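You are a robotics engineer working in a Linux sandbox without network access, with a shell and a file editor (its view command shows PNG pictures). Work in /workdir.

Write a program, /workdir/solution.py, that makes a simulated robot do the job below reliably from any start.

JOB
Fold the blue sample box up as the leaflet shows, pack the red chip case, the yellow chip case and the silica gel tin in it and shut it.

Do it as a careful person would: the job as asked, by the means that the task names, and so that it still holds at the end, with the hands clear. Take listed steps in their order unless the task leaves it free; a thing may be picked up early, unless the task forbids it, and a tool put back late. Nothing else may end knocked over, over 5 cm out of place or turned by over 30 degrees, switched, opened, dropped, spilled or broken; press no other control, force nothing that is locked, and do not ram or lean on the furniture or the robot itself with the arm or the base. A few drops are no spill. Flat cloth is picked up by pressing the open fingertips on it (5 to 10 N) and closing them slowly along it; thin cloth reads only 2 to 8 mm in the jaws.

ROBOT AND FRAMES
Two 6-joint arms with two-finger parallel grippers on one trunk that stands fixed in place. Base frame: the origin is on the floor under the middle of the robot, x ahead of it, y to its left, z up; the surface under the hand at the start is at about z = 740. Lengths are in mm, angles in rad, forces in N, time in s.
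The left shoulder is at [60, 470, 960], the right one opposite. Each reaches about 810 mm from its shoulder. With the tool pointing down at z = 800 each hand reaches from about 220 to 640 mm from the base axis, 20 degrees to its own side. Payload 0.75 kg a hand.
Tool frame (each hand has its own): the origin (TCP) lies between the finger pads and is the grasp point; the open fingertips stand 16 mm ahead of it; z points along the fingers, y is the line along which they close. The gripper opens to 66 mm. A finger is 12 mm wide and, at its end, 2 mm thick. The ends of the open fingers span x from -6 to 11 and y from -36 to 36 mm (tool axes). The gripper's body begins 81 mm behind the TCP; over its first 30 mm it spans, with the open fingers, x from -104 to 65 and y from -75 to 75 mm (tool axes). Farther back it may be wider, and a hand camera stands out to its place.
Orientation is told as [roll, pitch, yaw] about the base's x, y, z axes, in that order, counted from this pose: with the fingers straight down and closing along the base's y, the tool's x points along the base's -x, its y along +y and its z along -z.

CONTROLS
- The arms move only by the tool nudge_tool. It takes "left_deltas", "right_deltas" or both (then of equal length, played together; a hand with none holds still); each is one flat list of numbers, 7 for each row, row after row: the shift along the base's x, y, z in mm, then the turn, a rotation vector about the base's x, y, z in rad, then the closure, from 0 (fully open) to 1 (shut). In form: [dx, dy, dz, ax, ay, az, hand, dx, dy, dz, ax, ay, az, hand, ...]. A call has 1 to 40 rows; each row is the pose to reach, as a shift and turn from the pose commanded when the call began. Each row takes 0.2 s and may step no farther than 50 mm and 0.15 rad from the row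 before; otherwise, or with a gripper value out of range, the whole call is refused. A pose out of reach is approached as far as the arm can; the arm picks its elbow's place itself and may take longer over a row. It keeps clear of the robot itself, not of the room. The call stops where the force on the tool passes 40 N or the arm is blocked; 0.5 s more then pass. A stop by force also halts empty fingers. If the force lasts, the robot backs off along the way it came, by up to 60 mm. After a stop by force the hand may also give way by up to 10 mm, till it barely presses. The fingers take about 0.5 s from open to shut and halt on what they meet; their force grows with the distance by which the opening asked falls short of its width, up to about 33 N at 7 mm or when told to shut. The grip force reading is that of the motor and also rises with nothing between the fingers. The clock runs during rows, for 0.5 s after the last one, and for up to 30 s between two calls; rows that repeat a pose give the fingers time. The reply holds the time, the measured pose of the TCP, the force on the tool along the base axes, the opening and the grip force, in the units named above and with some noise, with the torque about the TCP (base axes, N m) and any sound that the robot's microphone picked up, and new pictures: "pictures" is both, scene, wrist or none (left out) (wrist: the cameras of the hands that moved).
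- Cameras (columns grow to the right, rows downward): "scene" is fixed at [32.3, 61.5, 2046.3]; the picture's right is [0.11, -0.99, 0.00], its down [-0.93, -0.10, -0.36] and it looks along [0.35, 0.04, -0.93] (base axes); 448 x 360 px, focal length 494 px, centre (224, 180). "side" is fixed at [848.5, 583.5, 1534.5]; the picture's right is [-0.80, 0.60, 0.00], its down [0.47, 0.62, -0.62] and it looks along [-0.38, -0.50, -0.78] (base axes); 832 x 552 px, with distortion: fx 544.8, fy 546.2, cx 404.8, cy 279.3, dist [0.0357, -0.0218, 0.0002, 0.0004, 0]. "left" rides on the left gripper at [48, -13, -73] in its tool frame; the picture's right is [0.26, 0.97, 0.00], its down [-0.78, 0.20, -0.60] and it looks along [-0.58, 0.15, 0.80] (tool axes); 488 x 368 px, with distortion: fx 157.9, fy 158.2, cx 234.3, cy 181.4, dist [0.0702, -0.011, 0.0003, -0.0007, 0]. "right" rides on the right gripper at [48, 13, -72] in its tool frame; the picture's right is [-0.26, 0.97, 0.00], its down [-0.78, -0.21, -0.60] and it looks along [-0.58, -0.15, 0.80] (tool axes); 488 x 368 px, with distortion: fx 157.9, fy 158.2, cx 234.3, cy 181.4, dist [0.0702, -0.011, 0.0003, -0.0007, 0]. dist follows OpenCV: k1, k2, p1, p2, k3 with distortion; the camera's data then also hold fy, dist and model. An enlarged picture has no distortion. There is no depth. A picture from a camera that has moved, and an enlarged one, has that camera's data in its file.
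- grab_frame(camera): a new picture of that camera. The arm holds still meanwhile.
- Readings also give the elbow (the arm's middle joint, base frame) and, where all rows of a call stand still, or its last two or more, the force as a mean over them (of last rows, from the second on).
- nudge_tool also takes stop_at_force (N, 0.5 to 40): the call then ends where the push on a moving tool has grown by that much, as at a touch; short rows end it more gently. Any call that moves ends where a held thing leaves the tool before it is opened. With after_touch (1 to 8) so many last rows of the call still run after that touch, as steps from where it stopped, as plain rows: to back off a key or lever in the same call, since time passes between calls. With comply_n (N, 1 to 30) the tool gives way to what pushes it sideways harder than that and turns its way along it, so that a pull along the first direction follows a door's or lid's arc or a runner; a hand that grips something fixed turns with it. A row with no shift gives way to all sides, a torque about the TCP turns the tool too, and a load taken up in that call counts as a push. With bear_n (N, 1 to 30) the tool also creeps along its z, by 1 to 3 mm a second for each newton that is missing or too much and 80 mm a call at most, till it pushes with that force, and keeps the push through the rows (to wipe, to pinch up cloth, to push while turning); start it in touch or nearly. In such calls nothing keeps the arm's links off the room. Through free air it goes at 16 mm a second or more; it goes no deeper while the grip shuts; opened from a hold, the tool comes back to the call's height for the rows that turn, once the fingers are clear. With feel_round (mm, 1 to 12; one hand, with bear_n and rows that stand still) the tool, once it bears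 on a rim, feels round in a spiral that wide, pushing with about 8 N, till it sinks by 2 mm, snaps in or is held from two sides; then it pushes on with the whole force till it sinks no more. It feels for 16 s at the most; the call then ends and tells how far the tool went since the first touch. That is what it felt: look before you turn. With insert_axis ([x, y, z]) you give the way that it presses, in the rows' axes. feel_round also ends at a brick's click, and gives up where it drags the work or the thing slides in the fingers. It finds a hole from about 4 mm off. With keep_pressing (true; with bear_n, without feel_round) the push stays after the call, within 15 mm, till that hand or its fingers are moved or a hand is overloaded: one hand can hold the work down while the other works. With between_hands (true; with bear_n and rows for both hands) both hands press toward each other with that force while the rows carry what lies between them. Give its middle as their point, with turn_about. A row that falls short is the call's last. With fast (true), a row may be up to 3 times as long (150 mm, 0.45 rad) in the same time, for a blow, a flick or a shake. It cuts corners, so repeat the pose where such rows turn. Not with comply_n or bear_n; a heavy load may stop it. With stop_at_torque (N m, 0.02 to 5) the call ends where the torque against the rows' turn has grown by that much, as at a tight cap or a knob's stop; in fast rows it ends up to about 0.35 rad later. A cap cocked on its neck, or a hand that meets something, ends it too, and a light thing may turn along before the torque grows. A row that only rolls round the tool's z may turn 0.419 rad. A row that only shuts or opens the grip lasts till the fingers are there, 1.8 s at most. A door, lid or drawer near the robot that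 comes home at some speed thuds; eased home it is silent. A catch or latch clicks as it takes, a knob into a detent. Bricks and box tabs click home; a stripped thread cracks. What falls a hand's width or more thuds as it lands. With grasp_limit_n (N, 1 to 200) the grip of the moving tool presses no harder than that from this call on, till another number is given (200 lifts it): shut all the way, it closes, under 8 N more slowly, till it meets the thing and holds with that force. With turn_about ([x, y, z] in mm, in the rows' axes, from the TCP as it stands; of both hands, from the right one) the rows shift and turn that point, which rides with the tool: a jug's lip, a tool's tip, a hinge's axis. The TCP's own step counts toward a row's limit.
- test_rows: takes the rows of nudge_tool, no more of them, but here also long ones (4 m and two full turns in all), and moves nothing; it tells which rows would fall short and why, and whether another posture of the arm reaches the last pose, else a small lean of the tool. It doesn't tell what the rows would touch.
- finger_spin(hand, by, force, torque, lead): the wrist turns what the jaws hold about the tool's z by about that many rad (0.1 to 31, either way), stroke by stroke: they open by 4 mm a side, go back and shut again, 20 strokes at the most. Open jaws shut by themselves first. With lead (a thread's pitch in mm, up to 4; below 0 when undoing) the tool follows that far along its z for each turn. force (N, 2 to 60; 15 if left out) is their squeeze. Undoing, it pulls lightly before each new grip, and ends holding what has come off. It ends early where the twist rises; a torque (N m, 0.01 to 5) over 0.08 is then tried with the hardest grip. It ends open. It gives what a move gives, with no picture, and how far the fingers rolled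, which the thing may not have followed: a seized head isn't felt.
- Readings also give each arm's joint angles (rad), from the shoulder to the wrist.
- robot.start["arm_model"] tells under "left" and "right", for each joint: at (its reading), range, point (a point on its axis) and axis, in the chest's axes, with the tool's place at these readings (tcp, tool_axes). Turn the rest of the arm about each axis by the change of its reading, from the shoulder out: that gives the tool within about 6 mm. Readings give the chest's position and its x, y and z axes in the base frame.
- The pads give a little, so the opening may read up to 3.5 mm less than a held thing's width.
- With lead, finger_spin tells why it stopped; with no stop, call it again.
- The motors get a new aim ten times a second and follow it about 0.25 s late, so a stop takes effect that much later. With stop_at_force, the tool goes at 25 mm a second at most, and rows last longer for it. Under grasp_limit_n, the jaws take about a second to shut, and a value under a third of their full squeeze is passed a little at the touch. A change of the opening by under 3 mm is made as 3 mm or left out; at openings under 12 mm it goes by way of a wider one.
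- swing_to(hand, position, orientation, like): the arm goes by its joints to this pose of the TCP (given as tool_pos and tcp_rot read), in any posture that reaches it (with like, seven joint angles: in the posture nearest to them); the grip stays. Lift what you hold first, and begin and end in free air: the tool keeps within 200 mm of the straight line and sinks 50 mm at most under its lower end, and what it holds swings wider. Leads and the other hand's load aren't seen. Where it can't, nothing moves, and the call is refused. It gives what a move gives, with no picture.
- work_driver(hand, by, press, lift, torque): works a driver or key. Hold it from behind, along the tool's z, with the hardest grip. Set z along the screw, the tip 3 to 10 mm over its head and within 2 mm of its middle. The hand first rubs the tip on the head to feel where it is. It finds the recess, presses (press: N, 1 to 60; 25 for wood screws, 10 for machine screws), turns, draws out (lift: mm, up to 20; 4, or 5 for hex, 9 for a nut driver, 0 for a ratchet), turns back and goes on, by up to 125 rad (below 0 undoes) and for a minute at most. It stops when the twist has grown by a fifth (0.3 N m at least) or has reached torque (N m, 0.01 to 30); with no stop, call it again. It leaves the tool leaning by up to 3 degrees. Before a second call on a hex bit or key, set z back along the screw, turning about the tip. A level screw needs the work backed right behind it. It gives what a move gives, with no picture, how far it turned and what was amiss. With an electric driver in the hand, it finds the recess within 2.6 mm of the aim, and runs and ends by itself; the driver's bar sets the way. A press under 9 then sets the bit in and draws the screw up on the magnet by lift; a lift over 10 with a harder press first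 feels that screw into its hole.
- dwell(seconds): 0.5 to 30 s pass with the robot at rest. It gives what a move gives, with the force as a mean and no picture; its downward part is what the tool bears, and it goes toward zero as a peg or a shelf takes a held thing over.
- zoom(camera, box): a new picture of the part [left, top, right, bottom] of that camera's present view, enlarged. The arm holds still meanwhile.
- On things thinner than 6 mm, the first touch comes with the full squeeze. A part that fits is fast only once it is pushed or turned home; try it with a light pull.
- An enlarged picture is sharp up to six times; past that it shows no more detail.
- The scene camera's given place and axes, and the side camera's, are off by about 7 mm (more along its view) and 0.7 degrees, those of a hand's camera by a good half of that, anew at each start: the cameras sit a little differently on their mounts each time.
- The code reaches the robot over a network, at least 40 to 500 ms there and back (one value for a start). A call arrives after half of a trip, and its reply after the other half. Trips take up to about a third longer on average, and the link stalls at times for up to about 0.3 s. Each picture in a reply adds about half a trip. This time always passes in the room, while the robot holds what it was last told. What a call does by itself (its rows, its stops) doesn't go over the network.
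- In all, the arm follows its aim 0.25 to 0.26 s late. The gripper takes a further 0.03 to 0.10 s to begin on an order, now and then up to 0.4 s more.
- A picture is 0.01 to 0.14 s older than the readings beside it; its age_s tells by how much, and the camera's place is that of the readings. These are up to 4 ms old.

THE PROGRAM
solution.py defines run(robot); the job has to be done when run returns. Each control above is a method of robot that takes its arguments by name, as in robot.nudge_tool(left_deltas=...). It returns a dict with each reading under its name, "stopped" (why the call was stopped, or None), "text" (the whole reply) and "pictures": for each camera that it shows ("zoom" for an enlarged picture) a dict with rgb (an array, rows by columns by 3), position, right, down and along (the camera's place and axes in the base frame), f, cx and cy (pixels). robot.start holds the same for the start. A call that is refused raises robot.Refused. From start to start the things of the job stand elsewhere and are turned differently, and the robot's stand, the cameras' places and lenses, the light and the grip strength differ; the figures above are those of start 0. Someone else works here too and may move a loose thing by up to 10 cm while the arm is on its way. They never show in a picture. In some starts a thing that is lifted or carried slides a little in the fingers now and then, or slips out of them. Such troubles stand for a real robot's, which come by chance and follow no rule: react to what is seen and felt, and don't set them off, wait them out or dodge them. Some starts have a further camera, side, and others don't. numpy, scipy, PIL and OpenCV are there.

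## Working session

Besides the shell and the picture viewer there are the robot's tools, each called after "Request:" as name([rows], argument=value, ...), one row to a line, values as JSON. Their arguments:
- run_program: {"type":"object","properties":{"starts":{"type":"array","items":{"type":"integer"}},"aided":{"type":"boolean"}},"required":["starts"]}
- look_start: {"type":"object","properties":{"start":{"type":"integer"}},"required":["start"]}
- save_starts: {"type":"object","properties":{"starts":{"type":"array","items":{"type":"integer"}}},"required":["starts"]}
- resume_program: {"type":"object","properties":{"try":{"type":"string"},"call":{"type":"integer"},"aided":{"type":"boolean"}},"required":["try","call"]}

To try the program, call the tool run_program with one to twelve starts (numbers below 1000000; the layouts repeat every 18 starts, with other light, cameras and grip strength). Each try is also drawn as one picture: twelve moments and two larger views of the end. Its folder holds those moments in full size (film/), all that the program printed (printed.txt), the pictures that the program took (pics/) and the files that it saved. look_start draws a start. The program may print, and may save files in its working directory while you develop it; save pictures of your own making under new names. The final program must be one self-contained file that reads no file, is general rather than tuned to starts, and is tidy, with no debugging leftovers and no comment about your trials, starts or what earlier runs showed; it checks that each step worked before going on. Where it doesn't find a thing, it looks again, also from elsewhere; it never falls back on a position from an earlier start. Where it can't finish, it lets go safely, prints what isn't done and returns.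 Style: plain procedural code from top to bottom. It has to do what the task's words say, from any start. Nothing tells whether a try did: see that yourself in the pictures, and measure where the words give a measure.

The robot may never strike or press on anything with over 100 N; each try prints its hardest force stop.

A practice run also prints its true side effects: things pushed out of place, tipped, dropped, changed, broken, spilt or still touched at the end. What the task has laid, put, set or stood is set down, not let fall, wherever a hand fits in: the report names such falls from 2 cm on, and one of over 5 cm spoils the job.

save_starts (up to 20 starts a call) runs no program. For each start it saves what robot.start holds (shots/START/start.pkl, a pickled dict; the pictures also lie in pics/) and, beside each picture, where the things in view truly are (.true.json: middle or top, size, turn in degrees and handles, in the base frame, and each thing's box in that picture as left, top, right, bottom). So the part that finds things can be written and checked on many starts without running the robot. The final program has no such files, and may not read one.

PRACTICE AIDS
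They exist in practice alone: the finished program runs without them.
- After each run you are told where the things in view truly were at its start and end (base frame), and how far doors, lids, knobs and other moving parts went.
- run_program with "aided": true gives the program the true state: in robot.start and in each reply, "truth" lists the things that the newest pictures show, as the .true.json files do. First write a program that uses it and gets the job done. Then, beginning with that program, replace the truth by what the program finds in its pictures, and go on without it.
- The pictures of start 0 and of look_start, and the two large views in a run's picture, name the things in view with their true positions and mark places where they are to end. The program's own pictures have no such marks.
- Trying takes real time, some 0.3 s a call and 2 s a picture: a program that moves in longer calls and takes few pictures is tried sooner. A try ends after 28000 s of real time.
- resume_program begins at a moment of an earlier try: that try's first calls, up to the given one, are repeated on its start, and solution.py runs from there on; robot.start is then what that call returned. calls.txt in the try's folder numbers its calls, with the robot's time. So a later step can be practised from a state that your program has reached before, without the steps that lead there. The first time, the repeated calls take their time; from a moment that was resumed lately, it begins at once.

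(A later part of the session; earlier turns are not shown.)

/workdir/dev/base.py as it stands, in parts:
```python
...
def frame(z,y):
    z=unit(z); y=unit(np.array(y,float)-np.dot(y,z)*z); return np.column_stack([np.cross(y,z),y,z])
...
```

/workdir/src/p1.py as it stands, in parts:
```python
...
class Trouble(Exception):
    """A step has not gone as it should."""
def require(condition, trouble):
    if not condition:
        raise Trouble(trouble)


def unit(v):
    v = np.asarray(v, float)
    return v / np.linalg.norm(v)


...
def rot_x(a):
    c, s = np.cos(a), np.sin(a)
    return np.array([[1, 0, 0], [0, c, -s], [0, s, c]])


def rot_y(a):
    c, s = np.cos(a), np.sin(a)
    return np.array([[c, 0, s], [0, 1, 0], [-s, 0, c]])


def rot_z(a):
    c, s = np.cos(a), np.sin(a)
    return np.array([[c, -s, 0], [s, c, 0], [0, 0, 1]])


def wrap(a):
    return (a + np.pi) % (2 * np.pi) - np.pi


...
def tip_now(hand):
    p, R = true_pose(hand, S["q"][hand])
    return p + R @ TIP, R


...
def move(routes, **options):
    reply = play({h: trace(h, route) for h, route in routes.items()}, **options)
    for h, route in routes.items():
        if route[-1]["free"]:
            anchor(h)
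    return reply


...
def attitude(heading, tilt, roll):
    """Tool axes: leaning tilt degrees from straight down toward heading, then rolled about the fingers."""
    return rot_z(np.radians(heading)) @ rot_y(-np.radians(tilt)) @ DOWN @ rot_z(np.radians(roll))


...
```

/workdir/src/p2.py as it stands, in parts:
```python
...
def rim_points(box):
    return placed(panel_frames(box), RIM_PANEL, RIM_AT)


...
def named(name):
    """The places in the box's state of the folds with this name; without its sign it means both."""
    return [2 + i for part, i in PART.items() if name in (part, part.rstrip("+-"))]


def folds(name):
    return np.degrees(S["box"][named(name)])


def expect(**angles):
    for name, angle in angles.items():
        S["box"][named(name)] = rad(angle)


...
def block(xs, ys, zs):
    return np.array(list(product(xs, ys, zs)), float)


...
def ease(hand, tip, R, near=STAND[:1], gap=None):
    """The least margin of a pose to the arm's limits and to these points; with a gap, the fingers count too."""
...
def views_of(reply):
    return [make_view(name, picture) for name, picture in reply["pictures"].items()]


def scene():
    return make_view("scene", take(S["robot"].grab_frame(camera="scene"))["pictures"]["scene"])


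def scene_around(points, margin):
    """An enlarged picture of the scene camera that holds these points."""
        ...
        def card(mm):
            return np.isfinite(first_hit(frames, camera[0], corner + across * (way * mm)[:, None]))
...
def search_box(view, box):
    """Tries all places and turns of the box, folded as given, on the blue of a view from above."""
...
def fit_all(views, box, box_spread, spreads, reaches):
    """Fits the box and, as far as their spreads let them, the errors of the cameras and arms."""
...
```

```bash
cd /workdir; cat > src/p3.py <<'EOF'
# ---------------------------------------------------------------- the work frame

def roles():
    """The hand nearer the lid and the hand nearer the front."""
    return HANDS[::S["mirror"]]


def station(x, y, yaw):
    """A place to work on the box, told for a lid on the robot's left and mirrored for one on its right."""
    return np.array([x, y * S["mirror"], rad(yaw) if S["mirror"] > 0 else np.pi - rad(yaw)])


def way_to(goal, count):
    here = S["box"][:3]
    return here + np.linspace(0, 1, count)[:, None] * np.r_[goal[:2] - here[:2], wrap(goal[2] - here[2])]


def lay(place=None, z=0, pitch=0, roll=0, about=(0, 0, 0)):
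    """Sets the work frame: the box here or at this place, raised by z, its front up by pitch and its "-" side by roll."""
    x, y, yaw = S["box"][:3] if place is None else place
    flat = rot_z(yaw) * [S["mirror"], 1, 1]
    axes = flat @ rot_x(-rad(pitch)) @ rot_y(rad(roll))
    S["frame"] = np.array([x, y, TABLE + z]) + (flat - axes) @ about, axes


def D(u, v, z):
    """A direction in the work frame."""
    return S["frame"][1] @ [u, v, z]


def B(u, v, z):
    """A point in the work frame."""
    return S["frame"][0] + D(u, v, z)


def tool(z, x):
    y = unit(np.cross(z, x))
    return np.column_stack([np.cross(y, unit(z)), y, unit(z)])


def A(heading, tilt, roll):
    """An attitude in the work frame."""
    R = attitude(heading, tilt, roll)
    return tool(D(*R[:, 2]), D(*R[:, 0]))


def cos_sin(degrees):
    return np.cos(rad(degrees)), np.sin(rad(degrees))


# ---------------------------------------------------------------- looking

ARM_SPREAD = np.r_[0.02, 0.02, 0.02, 0.05, 0.05, 0.05, 0, 0.001, 0.003, 0.005, 0.005, 0, 8, 8, 6, 0.008, 0.008,
                   2, 2, 2, 0.006, 0.006, 0.006]
FIRST_SPREADS = {"scene": np.r_[6, 6, 8, 0.01, 0.01, 0.01], "left": ARM_SPREAD, "right": ARM_SPREAD}
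LATER_SPREADS = {"scene": np.zeros(6), **{hand: np.r_[np.zeros(17), 1.5, 1.5, 1.5, 0.005, 0.005, 0.005] for hand in HANDS}}


def aside(hand):
    return np.array([290, 350 * SIGN[hand], TABLE + 225]), attitude(-42 * SIGN[hand], 14, 0)


def withdraw(hand):
    """Straight up, and then aside."""
    p = tip_now(hand)[0]
    return [to([p[0], p[1], max(p[2], TABLE + 160)], step=35), to(*aside(hand), OPEN, step=45, free=True)]


def fit_box(views, guess, loose):
    spread = np.r_[10, 10, 0.07, np.full(len(PANELS) - 1, 0.01)]
    spread[[i for name in loose for i in named(name)]] = 0.15
    box, _, met, sought = fit_all(views, guess, spread, LATER_SPREADS, (24, 16, 10, 7, 5, 3, 2))
    return box, met.sum() / max(sought.sum(), 1)


def look(*loose):
    """Takes the hands aside and finds the box, and the folds named, which are only roughly known."""
    views = views_of(move({h: withdraw(h) for h in HANDS}, rest=2, pictures="wrist"))
    guess = S["box"]
    for _ in range(2):
        box, agreement = fit_box([scene_around(rim_points(guess), 35)] + views, guess, loose)
        if agreement > 0.5:
            S["box"] = box
            return lay()
        guess = search_box(scene(), S["box"])
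    raise Trouble("the box is not where and how it should be")


def survey():
    """Finds the flat blank, and from views of it the errors of the arms and cameras."""
    looks = [(-40, 150, 170, -40, 5, 0), (-50, 90, 110, -50, 20, 0), (-20, 110, 100, -95, 35, 60), (20, 120, 100, -90, 35, -50),
             (-40, 150, 90, -50, 10, -110), (-70, 140, 100, 0, 35, -60), (-60, 150, 90, -10, 30, 60), (-50, 150, 80, -50, 5, 100)]
    for _ in range(3):
        box = search_box(scene(), S["box"])
        S["mirror"] = 1 if np.cos(box[2]) > 0 else -1
        views = [scene_around(rim_points(box), 50)]
        x, y = np.clip(rim_points(box).mean(0)[:2], (380, -120), (500, 120))
        for dx, dy, dz, heading, tilt, roll in looks:
            views += views_of(move({h: [to([x + dx, y + dy * SIGN[h], TABLE + dz], attitude(heading * SIGN[h], tilt, roll * SIGN[h]),
                                           step=40, free=True)] for h in HANDS}, rest=2, pictures="wrist"))
        move({h: withdraw(h) for h in HANDS})
        views.append(scene_around(rim_points(box), 50))
        box, errors, met, sought = fit_all(views, box, np.r_[30, 30, 0.1, np.zeros(len(PANELS) - 1)], FIRST_SPREADS,
                                           (28, 22, 16, 10, 6, 4, 2, 2))
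        if met.sum() > 0.7 * sought.sum():
            S["box"], S["errors"] = box, errors
            return lay()
    raise Trouble("the flat box was not found")


EOF
cat > src/p5.py <<'EOF'
# ---------------------------------------------------------------- holding and carrying the box

SIDES_STATION = (386, 6, -40)
FRONT_STATION = (420, 25, -15)
LID_STATION = (295, 0, -90)
SHUT_STATION = (400, -20, -15)
BACK_CREASE = (0, 86.6, CARD / 2)


def above(p, R, gap, height=160):
    """A way point over p, reached through free air."""
    return to([p[0], p[1], max(p[2], TABLE + height)], R, gap, step=40, free=True)


def rise(hand, height=110):
    p = tip_now(hand)[0]
    return [to(p, step=4), to([p[0], p[1], max(p[2], TABLE + height)], step=20)]


def hold(u, v, R, gap=44, force=20, z=4):
    """Both fingertips come down on the card and hold it to the table."""
    return [above(B(u, v, z), R, gap), to(B(u, v, z + 40), step=25), to(B(u, v, z + 9), step=12), to(B(u, v, z), push=-force * UP, step=4)]


def pad_pose(crease, out, along, reach, lean, flip):
    """A panel between the pads: the hand comes over its free edge, leaning along the crease, to reach mm from it."""
    c, n = cos_sin(lean)
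    return crease + reach * out, tool(n * along - c * out, flip * along)


def side_pose(s, fold, v, depth, lean, flip, z=CARD / 2):
    c, n = cos_sin(fold)
    return pad_pose(B(s * 81.5, v, z), D(s * c, 0, n), D(0, 1, 0), 51.2 - depth, lean, flip)


def take_card(poses):
    """Each hand goes on to its pose and shuts on the card there."""
    move({h: [to(*pose, step=9), to(*pose, gap=0)] for h, pose in poses.items()}, rest=3, grasp_limit_n=200)
    require(all(0.8 < S["gap"][h] < 8 for h in poses), "the card is not between the pads")


def take_side(hand, s, *grip):
    """Takes a standing side from above; gives the hand's pose on it for a depth of the grip."""
    v, lean, flip = grip
    fold = folds("side")[int(s > 0)]
    p, R = side_pose(s, fold, v, -35, lean, flip)
    move({hand: [above(p, R, 40), to(p, step=25)]})
    take_card({hand: side_pose(s, fold, v, 28, lean, flip)})
    return lambda depth=28: side_pose(s, 90, v, depth, lean, flip)


def leave(pose, gap=36):
    """Opens the pads and draws them off the card."""
    return [to(*pose(), step=5), to(*pose(), gap=gap), to(*pose(-40), step=14)]


def carry(goal):
    """Slides the box to the goal, held by whichever side and hand leave the most room."""
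    way, near = way_to(goal, 5), rim_points(S["box"])

    def room(hand, s, v, lean, flip):
        lay()
        margins = [ease(hand, *side_pose(s, 90, v, 28, lean, flip), near)]
        for place, depth in [(way[0], -40), *((place, 28) for place in way[1:]), (way[-1], -40)]:
            lay(place)
            margins.append(ease(hand, *side_pose(s, 90, v, depth, lean, flip)))
        return min(margins) - 0.2 * abs(v - 10) - 0.2 * abs(lean)
    hand, s, *grip = max(product(HANDS, (-1, 1), (-20, 10, 40), (-45, -25, 0, 25, 45), (-1, 1)), key=lambda option: room(*option))
    lay()
    pose, route = take_side(hand, s, *grip), []
    for place in way:
        lay(place, 4)
        route.append(to(*pose(), step=15))
    move({hand: route})
    S["box"][:3] = goal
    lay()
    move({hand: leave(pose)})


def bring(place):
    """Sees to it that the box stands at this station."""
    goal = station(*place)
    for _ in range(3):
        if np.linalg.norm(goal[:2] - S["box"][:2]) < 20 and abs(wrap(goal[2] - S["box"][2])) < rad(6):
            return lay()
        carry(goal)
        look()
    raise Trouble("the box does not follow the hand")


# ---------------------------------------------------------------- the sides

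def pinch_poses():
    return (B(0, 110, 4), A(-90, 35, 180)), (B(2, -72, 4), A(90, 30, 0))


def drag_within_reach():
    """Slides a blank that one hand cannot reach to the middle of the table, under the fingertips of the other."""
    for _ in range(3):
        lay()
        if min(ease(h, *pose) for h, pose in zip(roles(), pinch_poses())) > 5:
            return
        way = way_to(station(*FRONT_STATION), 4)

        def room(hand, heading, roll):
            margins = []
            for place in way:
                lay(place)
                margins.append(ease(hand, B(0, 60, 4), A(heading, 25, roll)))
            return min(margins)
        hand, heading, roll = max(product(HANDS, range(0, 360, 30), (0, 180)), key=lambda option: room(*option))
        lay()
        route = hold(0, 60, A(heading, 25, roll), OPEN, 10)
        for place in way:
            lay(place)
            route.append(to(B(0, 60, 4), A(heading, 25, roll), push=-10 * UP, step=10))
        move({hand: route + [to(B(0, 60, 4)), to(B(0, 60, 40), step=10)]})
        move({hand: withdraw(hand)})
        survey()
    raise Trouble("the flat box stays out of reach")


def lift_blank():
    """Picks the flat blank up by the strip between its two slots, and carries it to the station for the sides."""
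    lid_hand, front_hand = roles()
    (_, holding), (_, pinching) = pinch_poses()
    move({lid_hand: hold(0, 110, holding, 30),
          front_hand: hold(2, -69, pinching, OPEN, 10, 5) + [to(B(2, -76, 4), push=D(0, -3, -12), step=1)]})
    move({front_hand: [to(B(2, -75, 3), push=-12 * UP, step=1), to(B(2, -75, 3), gap=40, push=-12 * UP)]}, rest=4, grasp_limit_n=14)
    require(48 < S["gap"][front_hand] < 57, "the fingertips missed the slots")
    move({lid_hand: rise(lid_hand) + withdraw(lid_hand)[1:]})
    move({front_hand: [to(B(2, -75, 3), step=4), to(B(2, -75, 26), step=8)]})
    S["box"][:3] = station(*SIDES_STATION)
    lay()
    move({front_hand: [to(B(0, -75, 30), A(90, 27, 0), step=9)]})
    require(S["gap"][front_hand] > 48, "the blank slipped out of the fingers")


def crease_sides():
    """Each hand takes a side of the lifted blank; they lay its floor on the table and fold the sides up."""
    lid_hand, front_hand = roles()
    drag_within_reach()
    lift_blank()

    def near(fold, z, depth=25):
        return side_pose(-1, fold, 0, depth, -32, -1, z)

    def far(fold, z, depth=25):
        return side_pose(1, fold, 0, depth, 30, -1, z)
    lay(None, 80, 14, 10, (0, -75, 0))
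    move({front_hand: [to(B(0, -75, 0), A(90, 38, 0), step=8)],
          lid_hand: [to(*near(5, 30, -45), 40, free=True), to(*near(5, 1, -15), step=15)]})
    take_card({lid_hand: near(5, 1)})
    move({front_hand: [to(B(0, -75, 0), gap=60), to(B(0, -90, 50), step=15), to(B(80, -150, 100), step=30)]})
    lay(None, 85)
    move({lid_hand: [to(*near(5, 1), step=8)], front_hand: [to(*far(25, 0, -70), OPEN, free=True), to(*far(25, -50, -25), step=15)]})
    take_card({front_hand: far(25, -50)})
    lay()
    hands = ((lid_hand, near), (front_hand, far))
    move({h: [to(*pose(fold, z)) for fold, z in ((30, 45), (40, 35), (50, 25), (60, 12), (70, 4), (82, 3), (95, 3))] for h, pose in hands})
    expect(side=50)
    move({h: [to(*pose(fold, 2)) for fold in (85, 75, 65)] + leave(lambda depth=25: pose(58, 2, depth)) for h, pose in hands})


def press_sides():
    """Both sides are pushed in far enough to spring back upright."""
    bring(SIDES_STATION)
    hands = list(zip(roles(), (-1, 1), (A(-36, 45, -90), A(144, 42, 90))))

    def at(s, fold, force=0, **options):
        c, n = cos_sin(fold)
        return to(B(s * (81.5 + 40 * c + 3 * n), 0, CARD / 2 + 40 * n - 3 * c), push=force * D(-s * n, 0, c), **options)
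    move({h: [above(B(s * 150, 0, 0), R, 0), to(B(s * 150, 0, 70), step=25), to(B(s * 140, 0, 22), step=15)] for h, s, R in hands})
    stroke = [(40, 0), (50, 0), (60, 1), (70, 2), (80, 2), (90, 3), (100, 3), (110, 3), (120, 3.5), (130, 3.5), (140, 7), (151, 16)]
    expect(side=86, front_ear=-10, back_ear=-10)
    move({h: [at(s, fold, force, step=8) for fold, force in stroke] for h, s, _ in hands}, rest=2)
    move({h: [at(s, fold, force, step=12) for fold, force in ((140, 4), (125, 2), (110, 1), (95, 0), (80, 0), (70, 0))]
          + [to(B(s * 130, 0, 90), step=20)] for h, s, _ in hands})


# ---------------------------------------------------------------- the ears and the front wall

def ear_point(s, e, fold, R, away=0):
    """Where the shut fingertips are when the fingers' flank bears on this ear, folded so."""
    c, n = cos_sin(fold)
    out, normal, z = D(-s * n, e * c, 0), D(s * c, e * n, 0), 31
    tips = block((-5.5, 5.5), (-2, 2), (0,)) @ R.T
    edges = block((-27.5, 27.5), (-23, 23), (-61,)) @ R.T - tips
    tops = tips + edges * ((49 - z - tips[:, 2]) / edges[:, 2])[:, None]
    return (B(81.5 * s, 83.2 * e, z) + (42 - tops.mean(0) @ out) * out
            + (CARD / 2 + away - (np.vstack([tips, tops]) @ normal).min()) * normal)


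def fold_ears(name, e, pusher, attitudes, holder, holding):
    """Sweeps the ears at one end in, far past square, while the other hand holds the box down."""
    move({holder: holding})
    for s, R, now in zip((-1, 1), attitudes, folds(name)):
        if now < 78:
            first = min(max(now - 22, -35), 40)
            start = ear_point(s, e, first, R, 12)
            move({pusher: [above(start, R, 0, 130), to(start + 40 * UP, step=25), to(start, step=15)]
                  + [to(ear_point(s, e, fold, R), step=8) for fold in np.linspace(first + 10, 164, 16)]}, rest=2)
            S["box"][named(name)[int(s > 0)]] = rad(88)
            move({pusher: [to(ear_point(s, e, fold, R, 3), step=15) for fold in np.linspace(164, 70, 6)]
                  + [to(ear_point(s, e, 70, R, 3) + 80 * UP, step=20)]})
    move({holder: rise(holder)})


def fold_front_ears():
    bring(FRONT_STATION)
    lid_hand, front_hand = roles()
    fold_ears("front_ear", -1, front_hand, (A(100, 12, 45), A(110, 28, 0)), lid_hand, hold(0, 115, A(-90, 30, 180)))


def fold_back_ears():
    bring(FRONT_STATION)
    lid_hand, front_hand = roles()
    fold_ears("back_ear", 1, lid_hand, (A(-100, 15, -45), A(-62, 33, -90)), front_hand, hold(0, -122, A(90, 30, 0)))


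def front_point(fold, r):
    c, n = cos_sin(fold)
    return -86.6 - r * c, CARD / 2 + r * n


def one_tip(finger, v, z, tilt, gap, **options):
    """The leading (1) or the trailing (-1) fingertip of the hand at the front wall goes here."""
    c, n = cos_sin(tilt)
    return to(B(28, v, z) - finger * gap / 2 * D(0, c, n), A(94, tilt, 90), gap, **options)


def hold_floor():
    return hold(-24, 24, A(-80, 28, 180), 36)


def crease_front():
    """One hand lifts the front end on to a finger of the other, which then raises the wall."""
    bring(FRONT_STATION)
    lid_hand, front_hand = roles()
    pose = take_side(lid_hand, -1, -20, -25, 1)
    ready, under = one_tip(-1, -240, 10, 55, OPEN, step=20), one_tip(-1, -170, 9, 55, OPEN, step=10)
    lay(None, 0, 5, 0, (0, 342, 0))
    move({lid_hand: [to(*pose(), step=6)], front_hand: [above(ready["p"], ready["R"], OPEN, 130), ready]})
    move({front_hand: [under]})
    lay(None, 8)
    move({lid_hand: leave(pose)})
    lay()
    move({lid_hand: rise(lid_hand, 130)[1:] + hold_floor()})
    path = ((12, 88), (25, 88), (40, 84), (55, 78), (70, 74))
    move({front_hand: [one_tip(-1, *front_point(fold, r), 55, OPEN, step=7) for fold, r in path]})
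    expect(front=34)
    move({front_hand: [one_tip(-1, *front_point(fold, r), 55, OPEN, step=14) for fold, r in path[3:0:-1]] + [one_tip(-1, -230, 25, 55, OPEN)]})
    move({lid_hand: rise(lid_hand)})


def roll_front():
    """Rolls the wall's top and the inner wall over the ears, squeezes them together and slides the tabs home."""
    bring(FRONT_STATION)
    lid_hand, front_hand = roles()
    start = one_tip(1, -205, 25, 42, 0, step=20)
    move({lid_hand: hold_floor(), front_hand: [above(start["p"], start["R"], 0, 130), start]})
    move({front_hand: [one_tip(1, *front_point(fold, r), tilt, 0, step=8) for fold, r, tilt in ((15, 98, 42), (28, 91, 42), (42, 83, 40), (55, 76, 35))]
          + [one_tip(1, -112, 72, 25, 0, step=6), one_tip(1, -100, 70, 12, 0, step=6), one_tip(1, -100, 70, 5, 36)]})
    expect(front=90, top=80, inner=100)
    move({front_hand: [one_tip(1, v, z, 5, 36, push=force * D(0, *cos_sin(-slope)), step=3) for v, z, force, slope in
                       ((-90, 70, 5, 0), (-83, 69.5, 10, 20), (-75, 66, 15, 50), (-70.5, 60, 17, 75), (-69, 53, 18, 95))]})
    move({front_hand: [one_tip(1, v, z, tilt, gap, push=-force * UP, step=6) for v, z, tilt, gap, force in
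                       ((-55, 50, 5, 60, 4), (-48, 40, 5, OPEN, 4), (-48, 8, 0, OPEN, 3))]})
    move({front_hand: [to(B(28, -78, 8), gap=34, step=6), to(B(28, -83, 8), gap=0, step=4)]}, rest=4, grasp_limit_n=200)
    move({front_hand: [to(B(28, -83, 8), gap=16), to(B(28, -83, 20), step=6)]})
    S["clicked"] = False
    move({front_hand: [to(B(28, -83, 20), gap=0)]}, rest=5, grasp_limit_n=8)
    move({front_hand: [to(B(28, -83, 18), push=-10 * UP, step=2), to(B(28, -83, 12), push=-16 * UP, step=2)]}, rest=2)
    move({front_hand: [to(B(28, -83, 16), gap=36), to(B(28, -83, 110), step=15)]})
    move({lid_hand: rise(lid_hand)})


# ---------------------------------------------------------------- the back wall and the lid

def crease_back():
    """Stands the tray up over its back wall, which stays on the table, and sets it down again."""
    bring(FRONT_STATION)
    lid_hand, front_hand = roles()
    pose = take_side(lid_hand, -1, 42, 25, 1)

    def pitched(pitch, z=0, **options):
        lay(None, z, pitch, 0, BACK_CREASE)
        return to(*pose(), **options)

    def under(pitch):
        lay(None, 0, pitch, 0, BACK_CREASE)
        return B(-10, -65, -3 - 23 * np.tan(rad(max(62 - pitch, 0))))
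    ready = [above(B(-10, -150, 0), A(95, 45, 90), 0, 130), to(B(-10, -135, 40), step=25), to(B(-10, -110, 10), step=15)]
    move({lid_hand: [pitched(21, 5, step=5)], front_hand: ready})
    move({front_hand: [to(under(21) + 4 * UP, step=10)]})
    expect(back=24)
    pitches = (30, 40, 50, 60, 70, 80, 92)
    move({lid_hand: [pitched(p, push=-7 * UP, step=20) for p in pitches], front_hand: [to(under(p), step=30) for p in pitches]})
    pitches = (80, 65, 50)
    move({lid_hand: [pitched(p, step=15) for p in pitches], front_hand: [to(under(p) + D(0, -1.5, -1) * (80 - p), step=40) for p in pitches]})
    lay()
    move({front_hand: [to(B(60, -170, 130), step=40)]})
    move({lid_hand: [pitched(p, 1, step=15) for p in (35, 15, 0)] + leave(pose)})


def lid_slope(share):
    """How steeply a point of the lid, this share of the way from its crease, stands over the back crease."""
    return folds("back")[0] + share * folds("lid")[0]


def crease_flap():
    """While one hand holds the tray, the other takes the flap and folds it over the lid."""
    bring(FRONT_STATION)
    lid_hand, front_hand = roles()
    pose, slope = take_side(front_hand, 1, 10, 25, -1), lid_slope(0.76)

    def flap(back, fold, depth=24):
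        lay(None, 0, -back, 0, BACK_CREASE)
        return pad_pose(B(-10, 300.4, CARD / 2), D(0, *cos_sin(fold)), D(1, 0, 0), 41.6 - depth, 15, -1)
    now = folds("flap")[0] + 0.24 * folds("lid")[0]
    p, R = flap(slope, now, -35)
    move({lid_hand: [above(p, R, OPEN, 230), to(p, step=25)]})
    take_card({lid_hand: flap(slope, now)})
    expect(flap=52)
    move({lid_hand: [to(*flap(back, fold), step=20) for back, fold in ((38, 25), (32, 50), (26, 75), (20, 105)) if fold > now]})
    move({lid_hand: [to(*flap(back, fold), step=20) for back, fold in ((28, 85), (36, 68))] + leave(lambda depth=24: flap(slope, 56, depth))})
    lay()
    move({front_hand: leave(pose)})


def crease_wings():
    """Each hand takes a wing and folds it up."""
    bring(LID_STATION)
    hands, slope = list(zip(roles(), (-1, 1), folds("wing"))), lid_slope(0.64)
    lay(None, 0, -slope, 0, BACK_CREASE)

    def wing(s, fold, depth=22):
        c, n = cos_sin(fold)
        return pad_pose(B(s * 77, 230, CARD / 2), D(s * c, 0, n), D(0, 1, 0), 43.1 - depth, 22 - slope, -1)
    move({h: [above(*wing(s, now + 18, -45), 50), to(*wing(s, now + 18, -25), step=20)] for h, s, now in hands})
    take_card({h: wing(s, now + 18) for h, s, now in hands})
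    expect(wing=52)
    pairs = ((30, 30), (45, 45), (60, 60), (80, 60), (103, 60), (80, 65), (60, 80), (60, 103))
    move({h: [to(*wing(s, pair[s > 0]), step=20) for pair in pairs] for h, s, _ in hands})
    move({h: [to(*wing(s, 58), step=20)] + leave(lambda depth=22: wing(s, 58, depth)) for h, s, _ in hands})


def press_wings():
    """One hand holds the lid flat while the other presses a wing down on it, so that it springs back square."""
    bring(LID_STATION)
    slope = lid_slope(0.5)

    def on_lid(share, off=4):
        c, n = cos_sin(slope * share)
        return B(0, 86.6 + 103 * c, off + 103 * n)
    for pusher, holder, s, now in zip(roles(), roles()[::-1], (-1, 1), folds("wing")):
        def at(fold, force=0, r=31, **options):
            c, n = cos_sin(fold)
            return to(B(s * (77 + r * c + 3 * n), 218, CARD / 2 + r * n - 3 * c), push=force * D(-s * n, 0, c), **options)
        if now < 86:
            move({holder: [above(on_lid(1), A(90 - 20 * s, 28, 180), 54), to(on_lid(1, 18), step=15)]
                  + [to(on_lid(share), step=10) for share in (1, 0.6, 0.3, 0)] + [to(on_lid(0), push=-25 * UP)],
                  pusher: [above(B(s * 170, 218, 0), A(90 + 75 * s, 42, 90 * s), 0, 130)]})
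            S["box"][named("wing")[int(s > 0)]] = rad(93)
            move({pusher: [at(25, r=70, step=20), at(25, r=42, step=12)] + [at(fold, force, step=8) for fold, force in
                  ((35, 0), (50, 1), (70, 3), (90, 5), (115, 6), (135, 6), (150, 6), (170, 7))]}, rest=2)
            move({pusher: [at(fold, force, step=12) for fold, force in ((150, 4), (125, 2), (100, 0), (70, 0))] + [at(65, r=100, step=20)]})
            move({holder: [to(on_lid(share), step=12) for share in (0, 0.4, 0.8)] + [to(on_lid(1, 70), step=20), to(B(-s * 130, 200, 160))]})


def straddle(fold, force=0, stop=0, **options):
    """One fingertip bears on the lid, shut so far, and the other on the back wall behind it."""
    c, n = cos_sin(fold)
    upper, lower = np.array([86.6 - 42 * n + 1.5 * c, 52.3 + 42 * c + 1.5 * n]), np.array([89.0, 37])
    span = upper - lower
    return to(B(0, *(upper + lower) / 2), A(-82, np.degrees(np.arctan2(span[1], -span[0])), -90), np.linalg.norm(span),
              push=D(0, -force * c - stop, -force * n), **options)


def shut_lid():
    """One hand raises the back wall and lowers the lid; the other holds the box, tucks the flap in and presses the lid home."""
    bring(SHUT_STATION)
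    lid_hand, front_hand = roles()
    move({front_hand: hold(0, -83, A(90, 42, 180), 56, z=54), lid_hand: [above(B(0, 380, 0), A(-82, 84, -90), 0, 190), to(B(0, 350, 84))]})
    move({lid_hand: [to(B(0, 200, 84), step=15), to(B(0, 150, 88), push=D(0, -2, 0), step=10),
                     to(B(0, 150, 65), A(-82, 77, -90), 57, push=D(0, -2, 0), step=6), straddle(16, 2, 2, step=8), straddle(18, 2, 5, step=4)]})
    move({lid_hand: [straddle(fold, 3, 5, step=4) for fold in (24, 34, 42, 50, 62)] + [straddle(62, 3)]})
    move({front_hand: [to(B(0, -83, 55), step=4), to(B(0, -100, 62), step=8), to(B(0, -130, 60), A(90, 28, 180), step=12)],
          lid_hand: [straddle(62, 3), straddle(68, 3, step=2)]})
    move({front_hand: [to(B(0, -105, 60), step=8), to(B(0, -74, 61), push=D(0, 5, 0), step=5)],
          lid_hand: [straddle(68, 3), straddle(68, 3, 4, step=1)]})
    expect(back=88, lid=94, flap=86)
    move({lid_hand: [straddle(74, 10, 4, step=2), straddle(82, 14, 4, step=2)]})
    move({front_hand: [to(B(0, -100, 65), step=6), to(B(0, -95, 110), step=15), to(B(0, -55, 100), step=15)], lid_hand: [straddle(82, 10)]})
    move({front_hand: [to(B(0, -55, 55), step=6), to(B(0, -55, 53), push=-15 * UP)], lid_hand: [straddle(82), to(B(0, 110, 110), step=12)]})
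    move({front_hand: rise(front_hand)})


EOF
cat runs/040_start0/printed.txt | cut -c1-230 | tail -12; ls runs/040_start0
```

```text
shut [89.9, 71.1, 109.1] [ -3.7 -82.3   9.3] [-1.0, 0.0, 0.6] 8.4 16.8
shut [89.9, 71.4, 108.7] [ -4.3 -79.9   9.4] [-0.1, -0.2, 0.7] 8.4 16.9
CHECKPOINT squeezed call 119 
open [89.8, 69.6, 108.7] [ -0.3 -81.4  23.2] [0.1, -0.3, -0.5] 15.4 0.0
lim 8 [90.0, 70.4, 109.6] [ -1.1 -79.7  20.5] [6.5, 7.7, 0.7] 9.2 15.0
   TEXT ['heard: click, click'] {'heard': 'click, click'}
slid [89.6, 80.4, 100.0] [ -1.4 -80.   16.8] [0.4, 2.6, 14.1] 8.9 13.6
open [89.5, 81.0, 98.1] [ -1.6 -83.   21.5] [-1.7, 1.2, -1.4] 16.7 0.1
lim 14 [89.6, 81.4, 99.1] [ -1.7 -80.6  21.6] [5.0, 5.9, 1.4] 8.9 17.1
slid [89.6, 81.4, 99.0] [ -1.6 -80.3  18. ] [2.1, 4.6, 20.8] 9.2 17.4
off [89.5, 82.1, 97.0] [ -1.7 -85.1  78. ] [-3.7, -2.9, -1.2] 40.0 0.0
CHECKPOINT front call 133 
calls.txt
cp_front.pkl
cp_squeezed.pkl
film
film.png
pics
printed.txt
solution.py
```

```bash
cd /workdir; cat runs/040_start0/solution.py; cut -c1-250 runs/040_start0/printed.txt | head -20; cat runs/041_start0/solution.py | head -40
```

```text
import sys,pickle,time; sys.path.insert(0,'/workdir/dev')
from steps import *
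def fine(tag):
    if globals().get('DRY'): return
    grab('scene'); T=truth_of(); r=S['readings']
    print(tag,[T.get(n,{}).get('now') for n in('front wall','wall top','inner wall')],where(F).round(1),r['right_ft_force'],S['gap'][F],r['right_grip_force'])
def run(robot):
    resume(robot,'/workdir/runs/034_start0/cp_down.pkl')
    sync()
    move({F:[to(B(0,-78,8),gap=34,step=6),to(B(0,-83,8),gap=0,step=4)]},rest=4); fine('shut')
    move({L:[to(tip_now(L)[0],step=4),to(B(-10,28,40),step=10),to(B(-28,26,4),step=10),to(B(-28,26,4),push=-20*UP)]})
    sync(); fine('shut'); checkpoint('squeezed')
    P=lambda z:B(0,-83.3,z)
    for lim in (8,14):
        move({F:[to(P(10),gap=16),to(P(20),step=5)]},rest=2); fine('open')
        move({F:[to(P(20),gap=0)]},rest=5,grasp_limit_n=lim); fine(f'lim {lim}')
        move({F:[to(P(18),push=-10*UP,step=1),to(P(12),push=-min(2*lim,22)*UP,step=1)]},rest=2); fine('slid')
    move({F:[to(P(14),gap=40),to(P(75),step=15)]}); fine('off')
    checkpoint('front')
shut [89.9, 71.1, 109.1] [ -3.7 -82.3   9.3] [-1.0, 0.0, 0.6] 8.4 16.8
shut [89.9, 71.4, 108.7] [ -4.3 -79.9   9.4] [-0.1, -0.2, 0.7] 8.4 16.9
CHECKPOINT squeezed call 119 
open [89.8, 69.6, 108.7] [ -0.3 -81.4  23.2] [0.1, -0.3, -0.5] 15.4 0.0
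lim 8 [90.0, 70.4, 109.6] [ -1.1 -79.7  20.5] [6.5, 7.7, 0.7] 9.2 15.0
   TEXT ['heard: click, click'] {'heard': 'click, click'}
slid [89.6, 80.4, 100.0] [ -1.4 -80.   16.8] [0.4, 2.6, 14.1] 8.9 13.6
open [89.5, 81.0, 98.1] [ -1.6 -83.   21.5] [-1.7, 1.2, -1.4] 16.7 0.1
lim 14 [89.6, 81.4, 99.1] [ -1.7 -80.6  21.6] [5.0, 5.9, 1.4] 8.9 17.1
slid [89.6, 81.4, 99.0] [ -1.6 -80.3  18. ] [2.1, 4.6, 20.8] 9.2 17.4
off [89.5, 82.1, 97.0] [ -1.7 -85.1  78. ] [-3.7, -2.9, -1.2] 40.0 0.0
CHECKPOINT front call 133 
import sys,pickle,time; sys.path.insert(0,'/workdir/dev')
from steps import *
def run(robot):
    resume(robot,'/workdir/runs/040_start0/cp_front.pkl')
    sync()
    move({L:rise(L)+[to(B(-60,150,120),A(-60,30,-45),0,free=True)]})
    R=A(90,10,0)
    move({F:[to(B(0,-82,70),R,60,free=True),to(B(0,-82,54),step=6),to(B(0,-82,52),push=-25*UP,step=4)]},rest=2); look('ridge',[F])
    move({F:rise(F)+hold(-35,-42,A(80,22,25))}); sync()
    fold_ear(L,1,1,A(-60,35,-90),170)
    move({F:rise(F)}); sync(); checkpoint('tray')
    fold_back_and_flap(); checkpoint('flap')
    carry_to_lid(); checkpoint('lid')
    fold_wings(44); checkpoint('wings')
```

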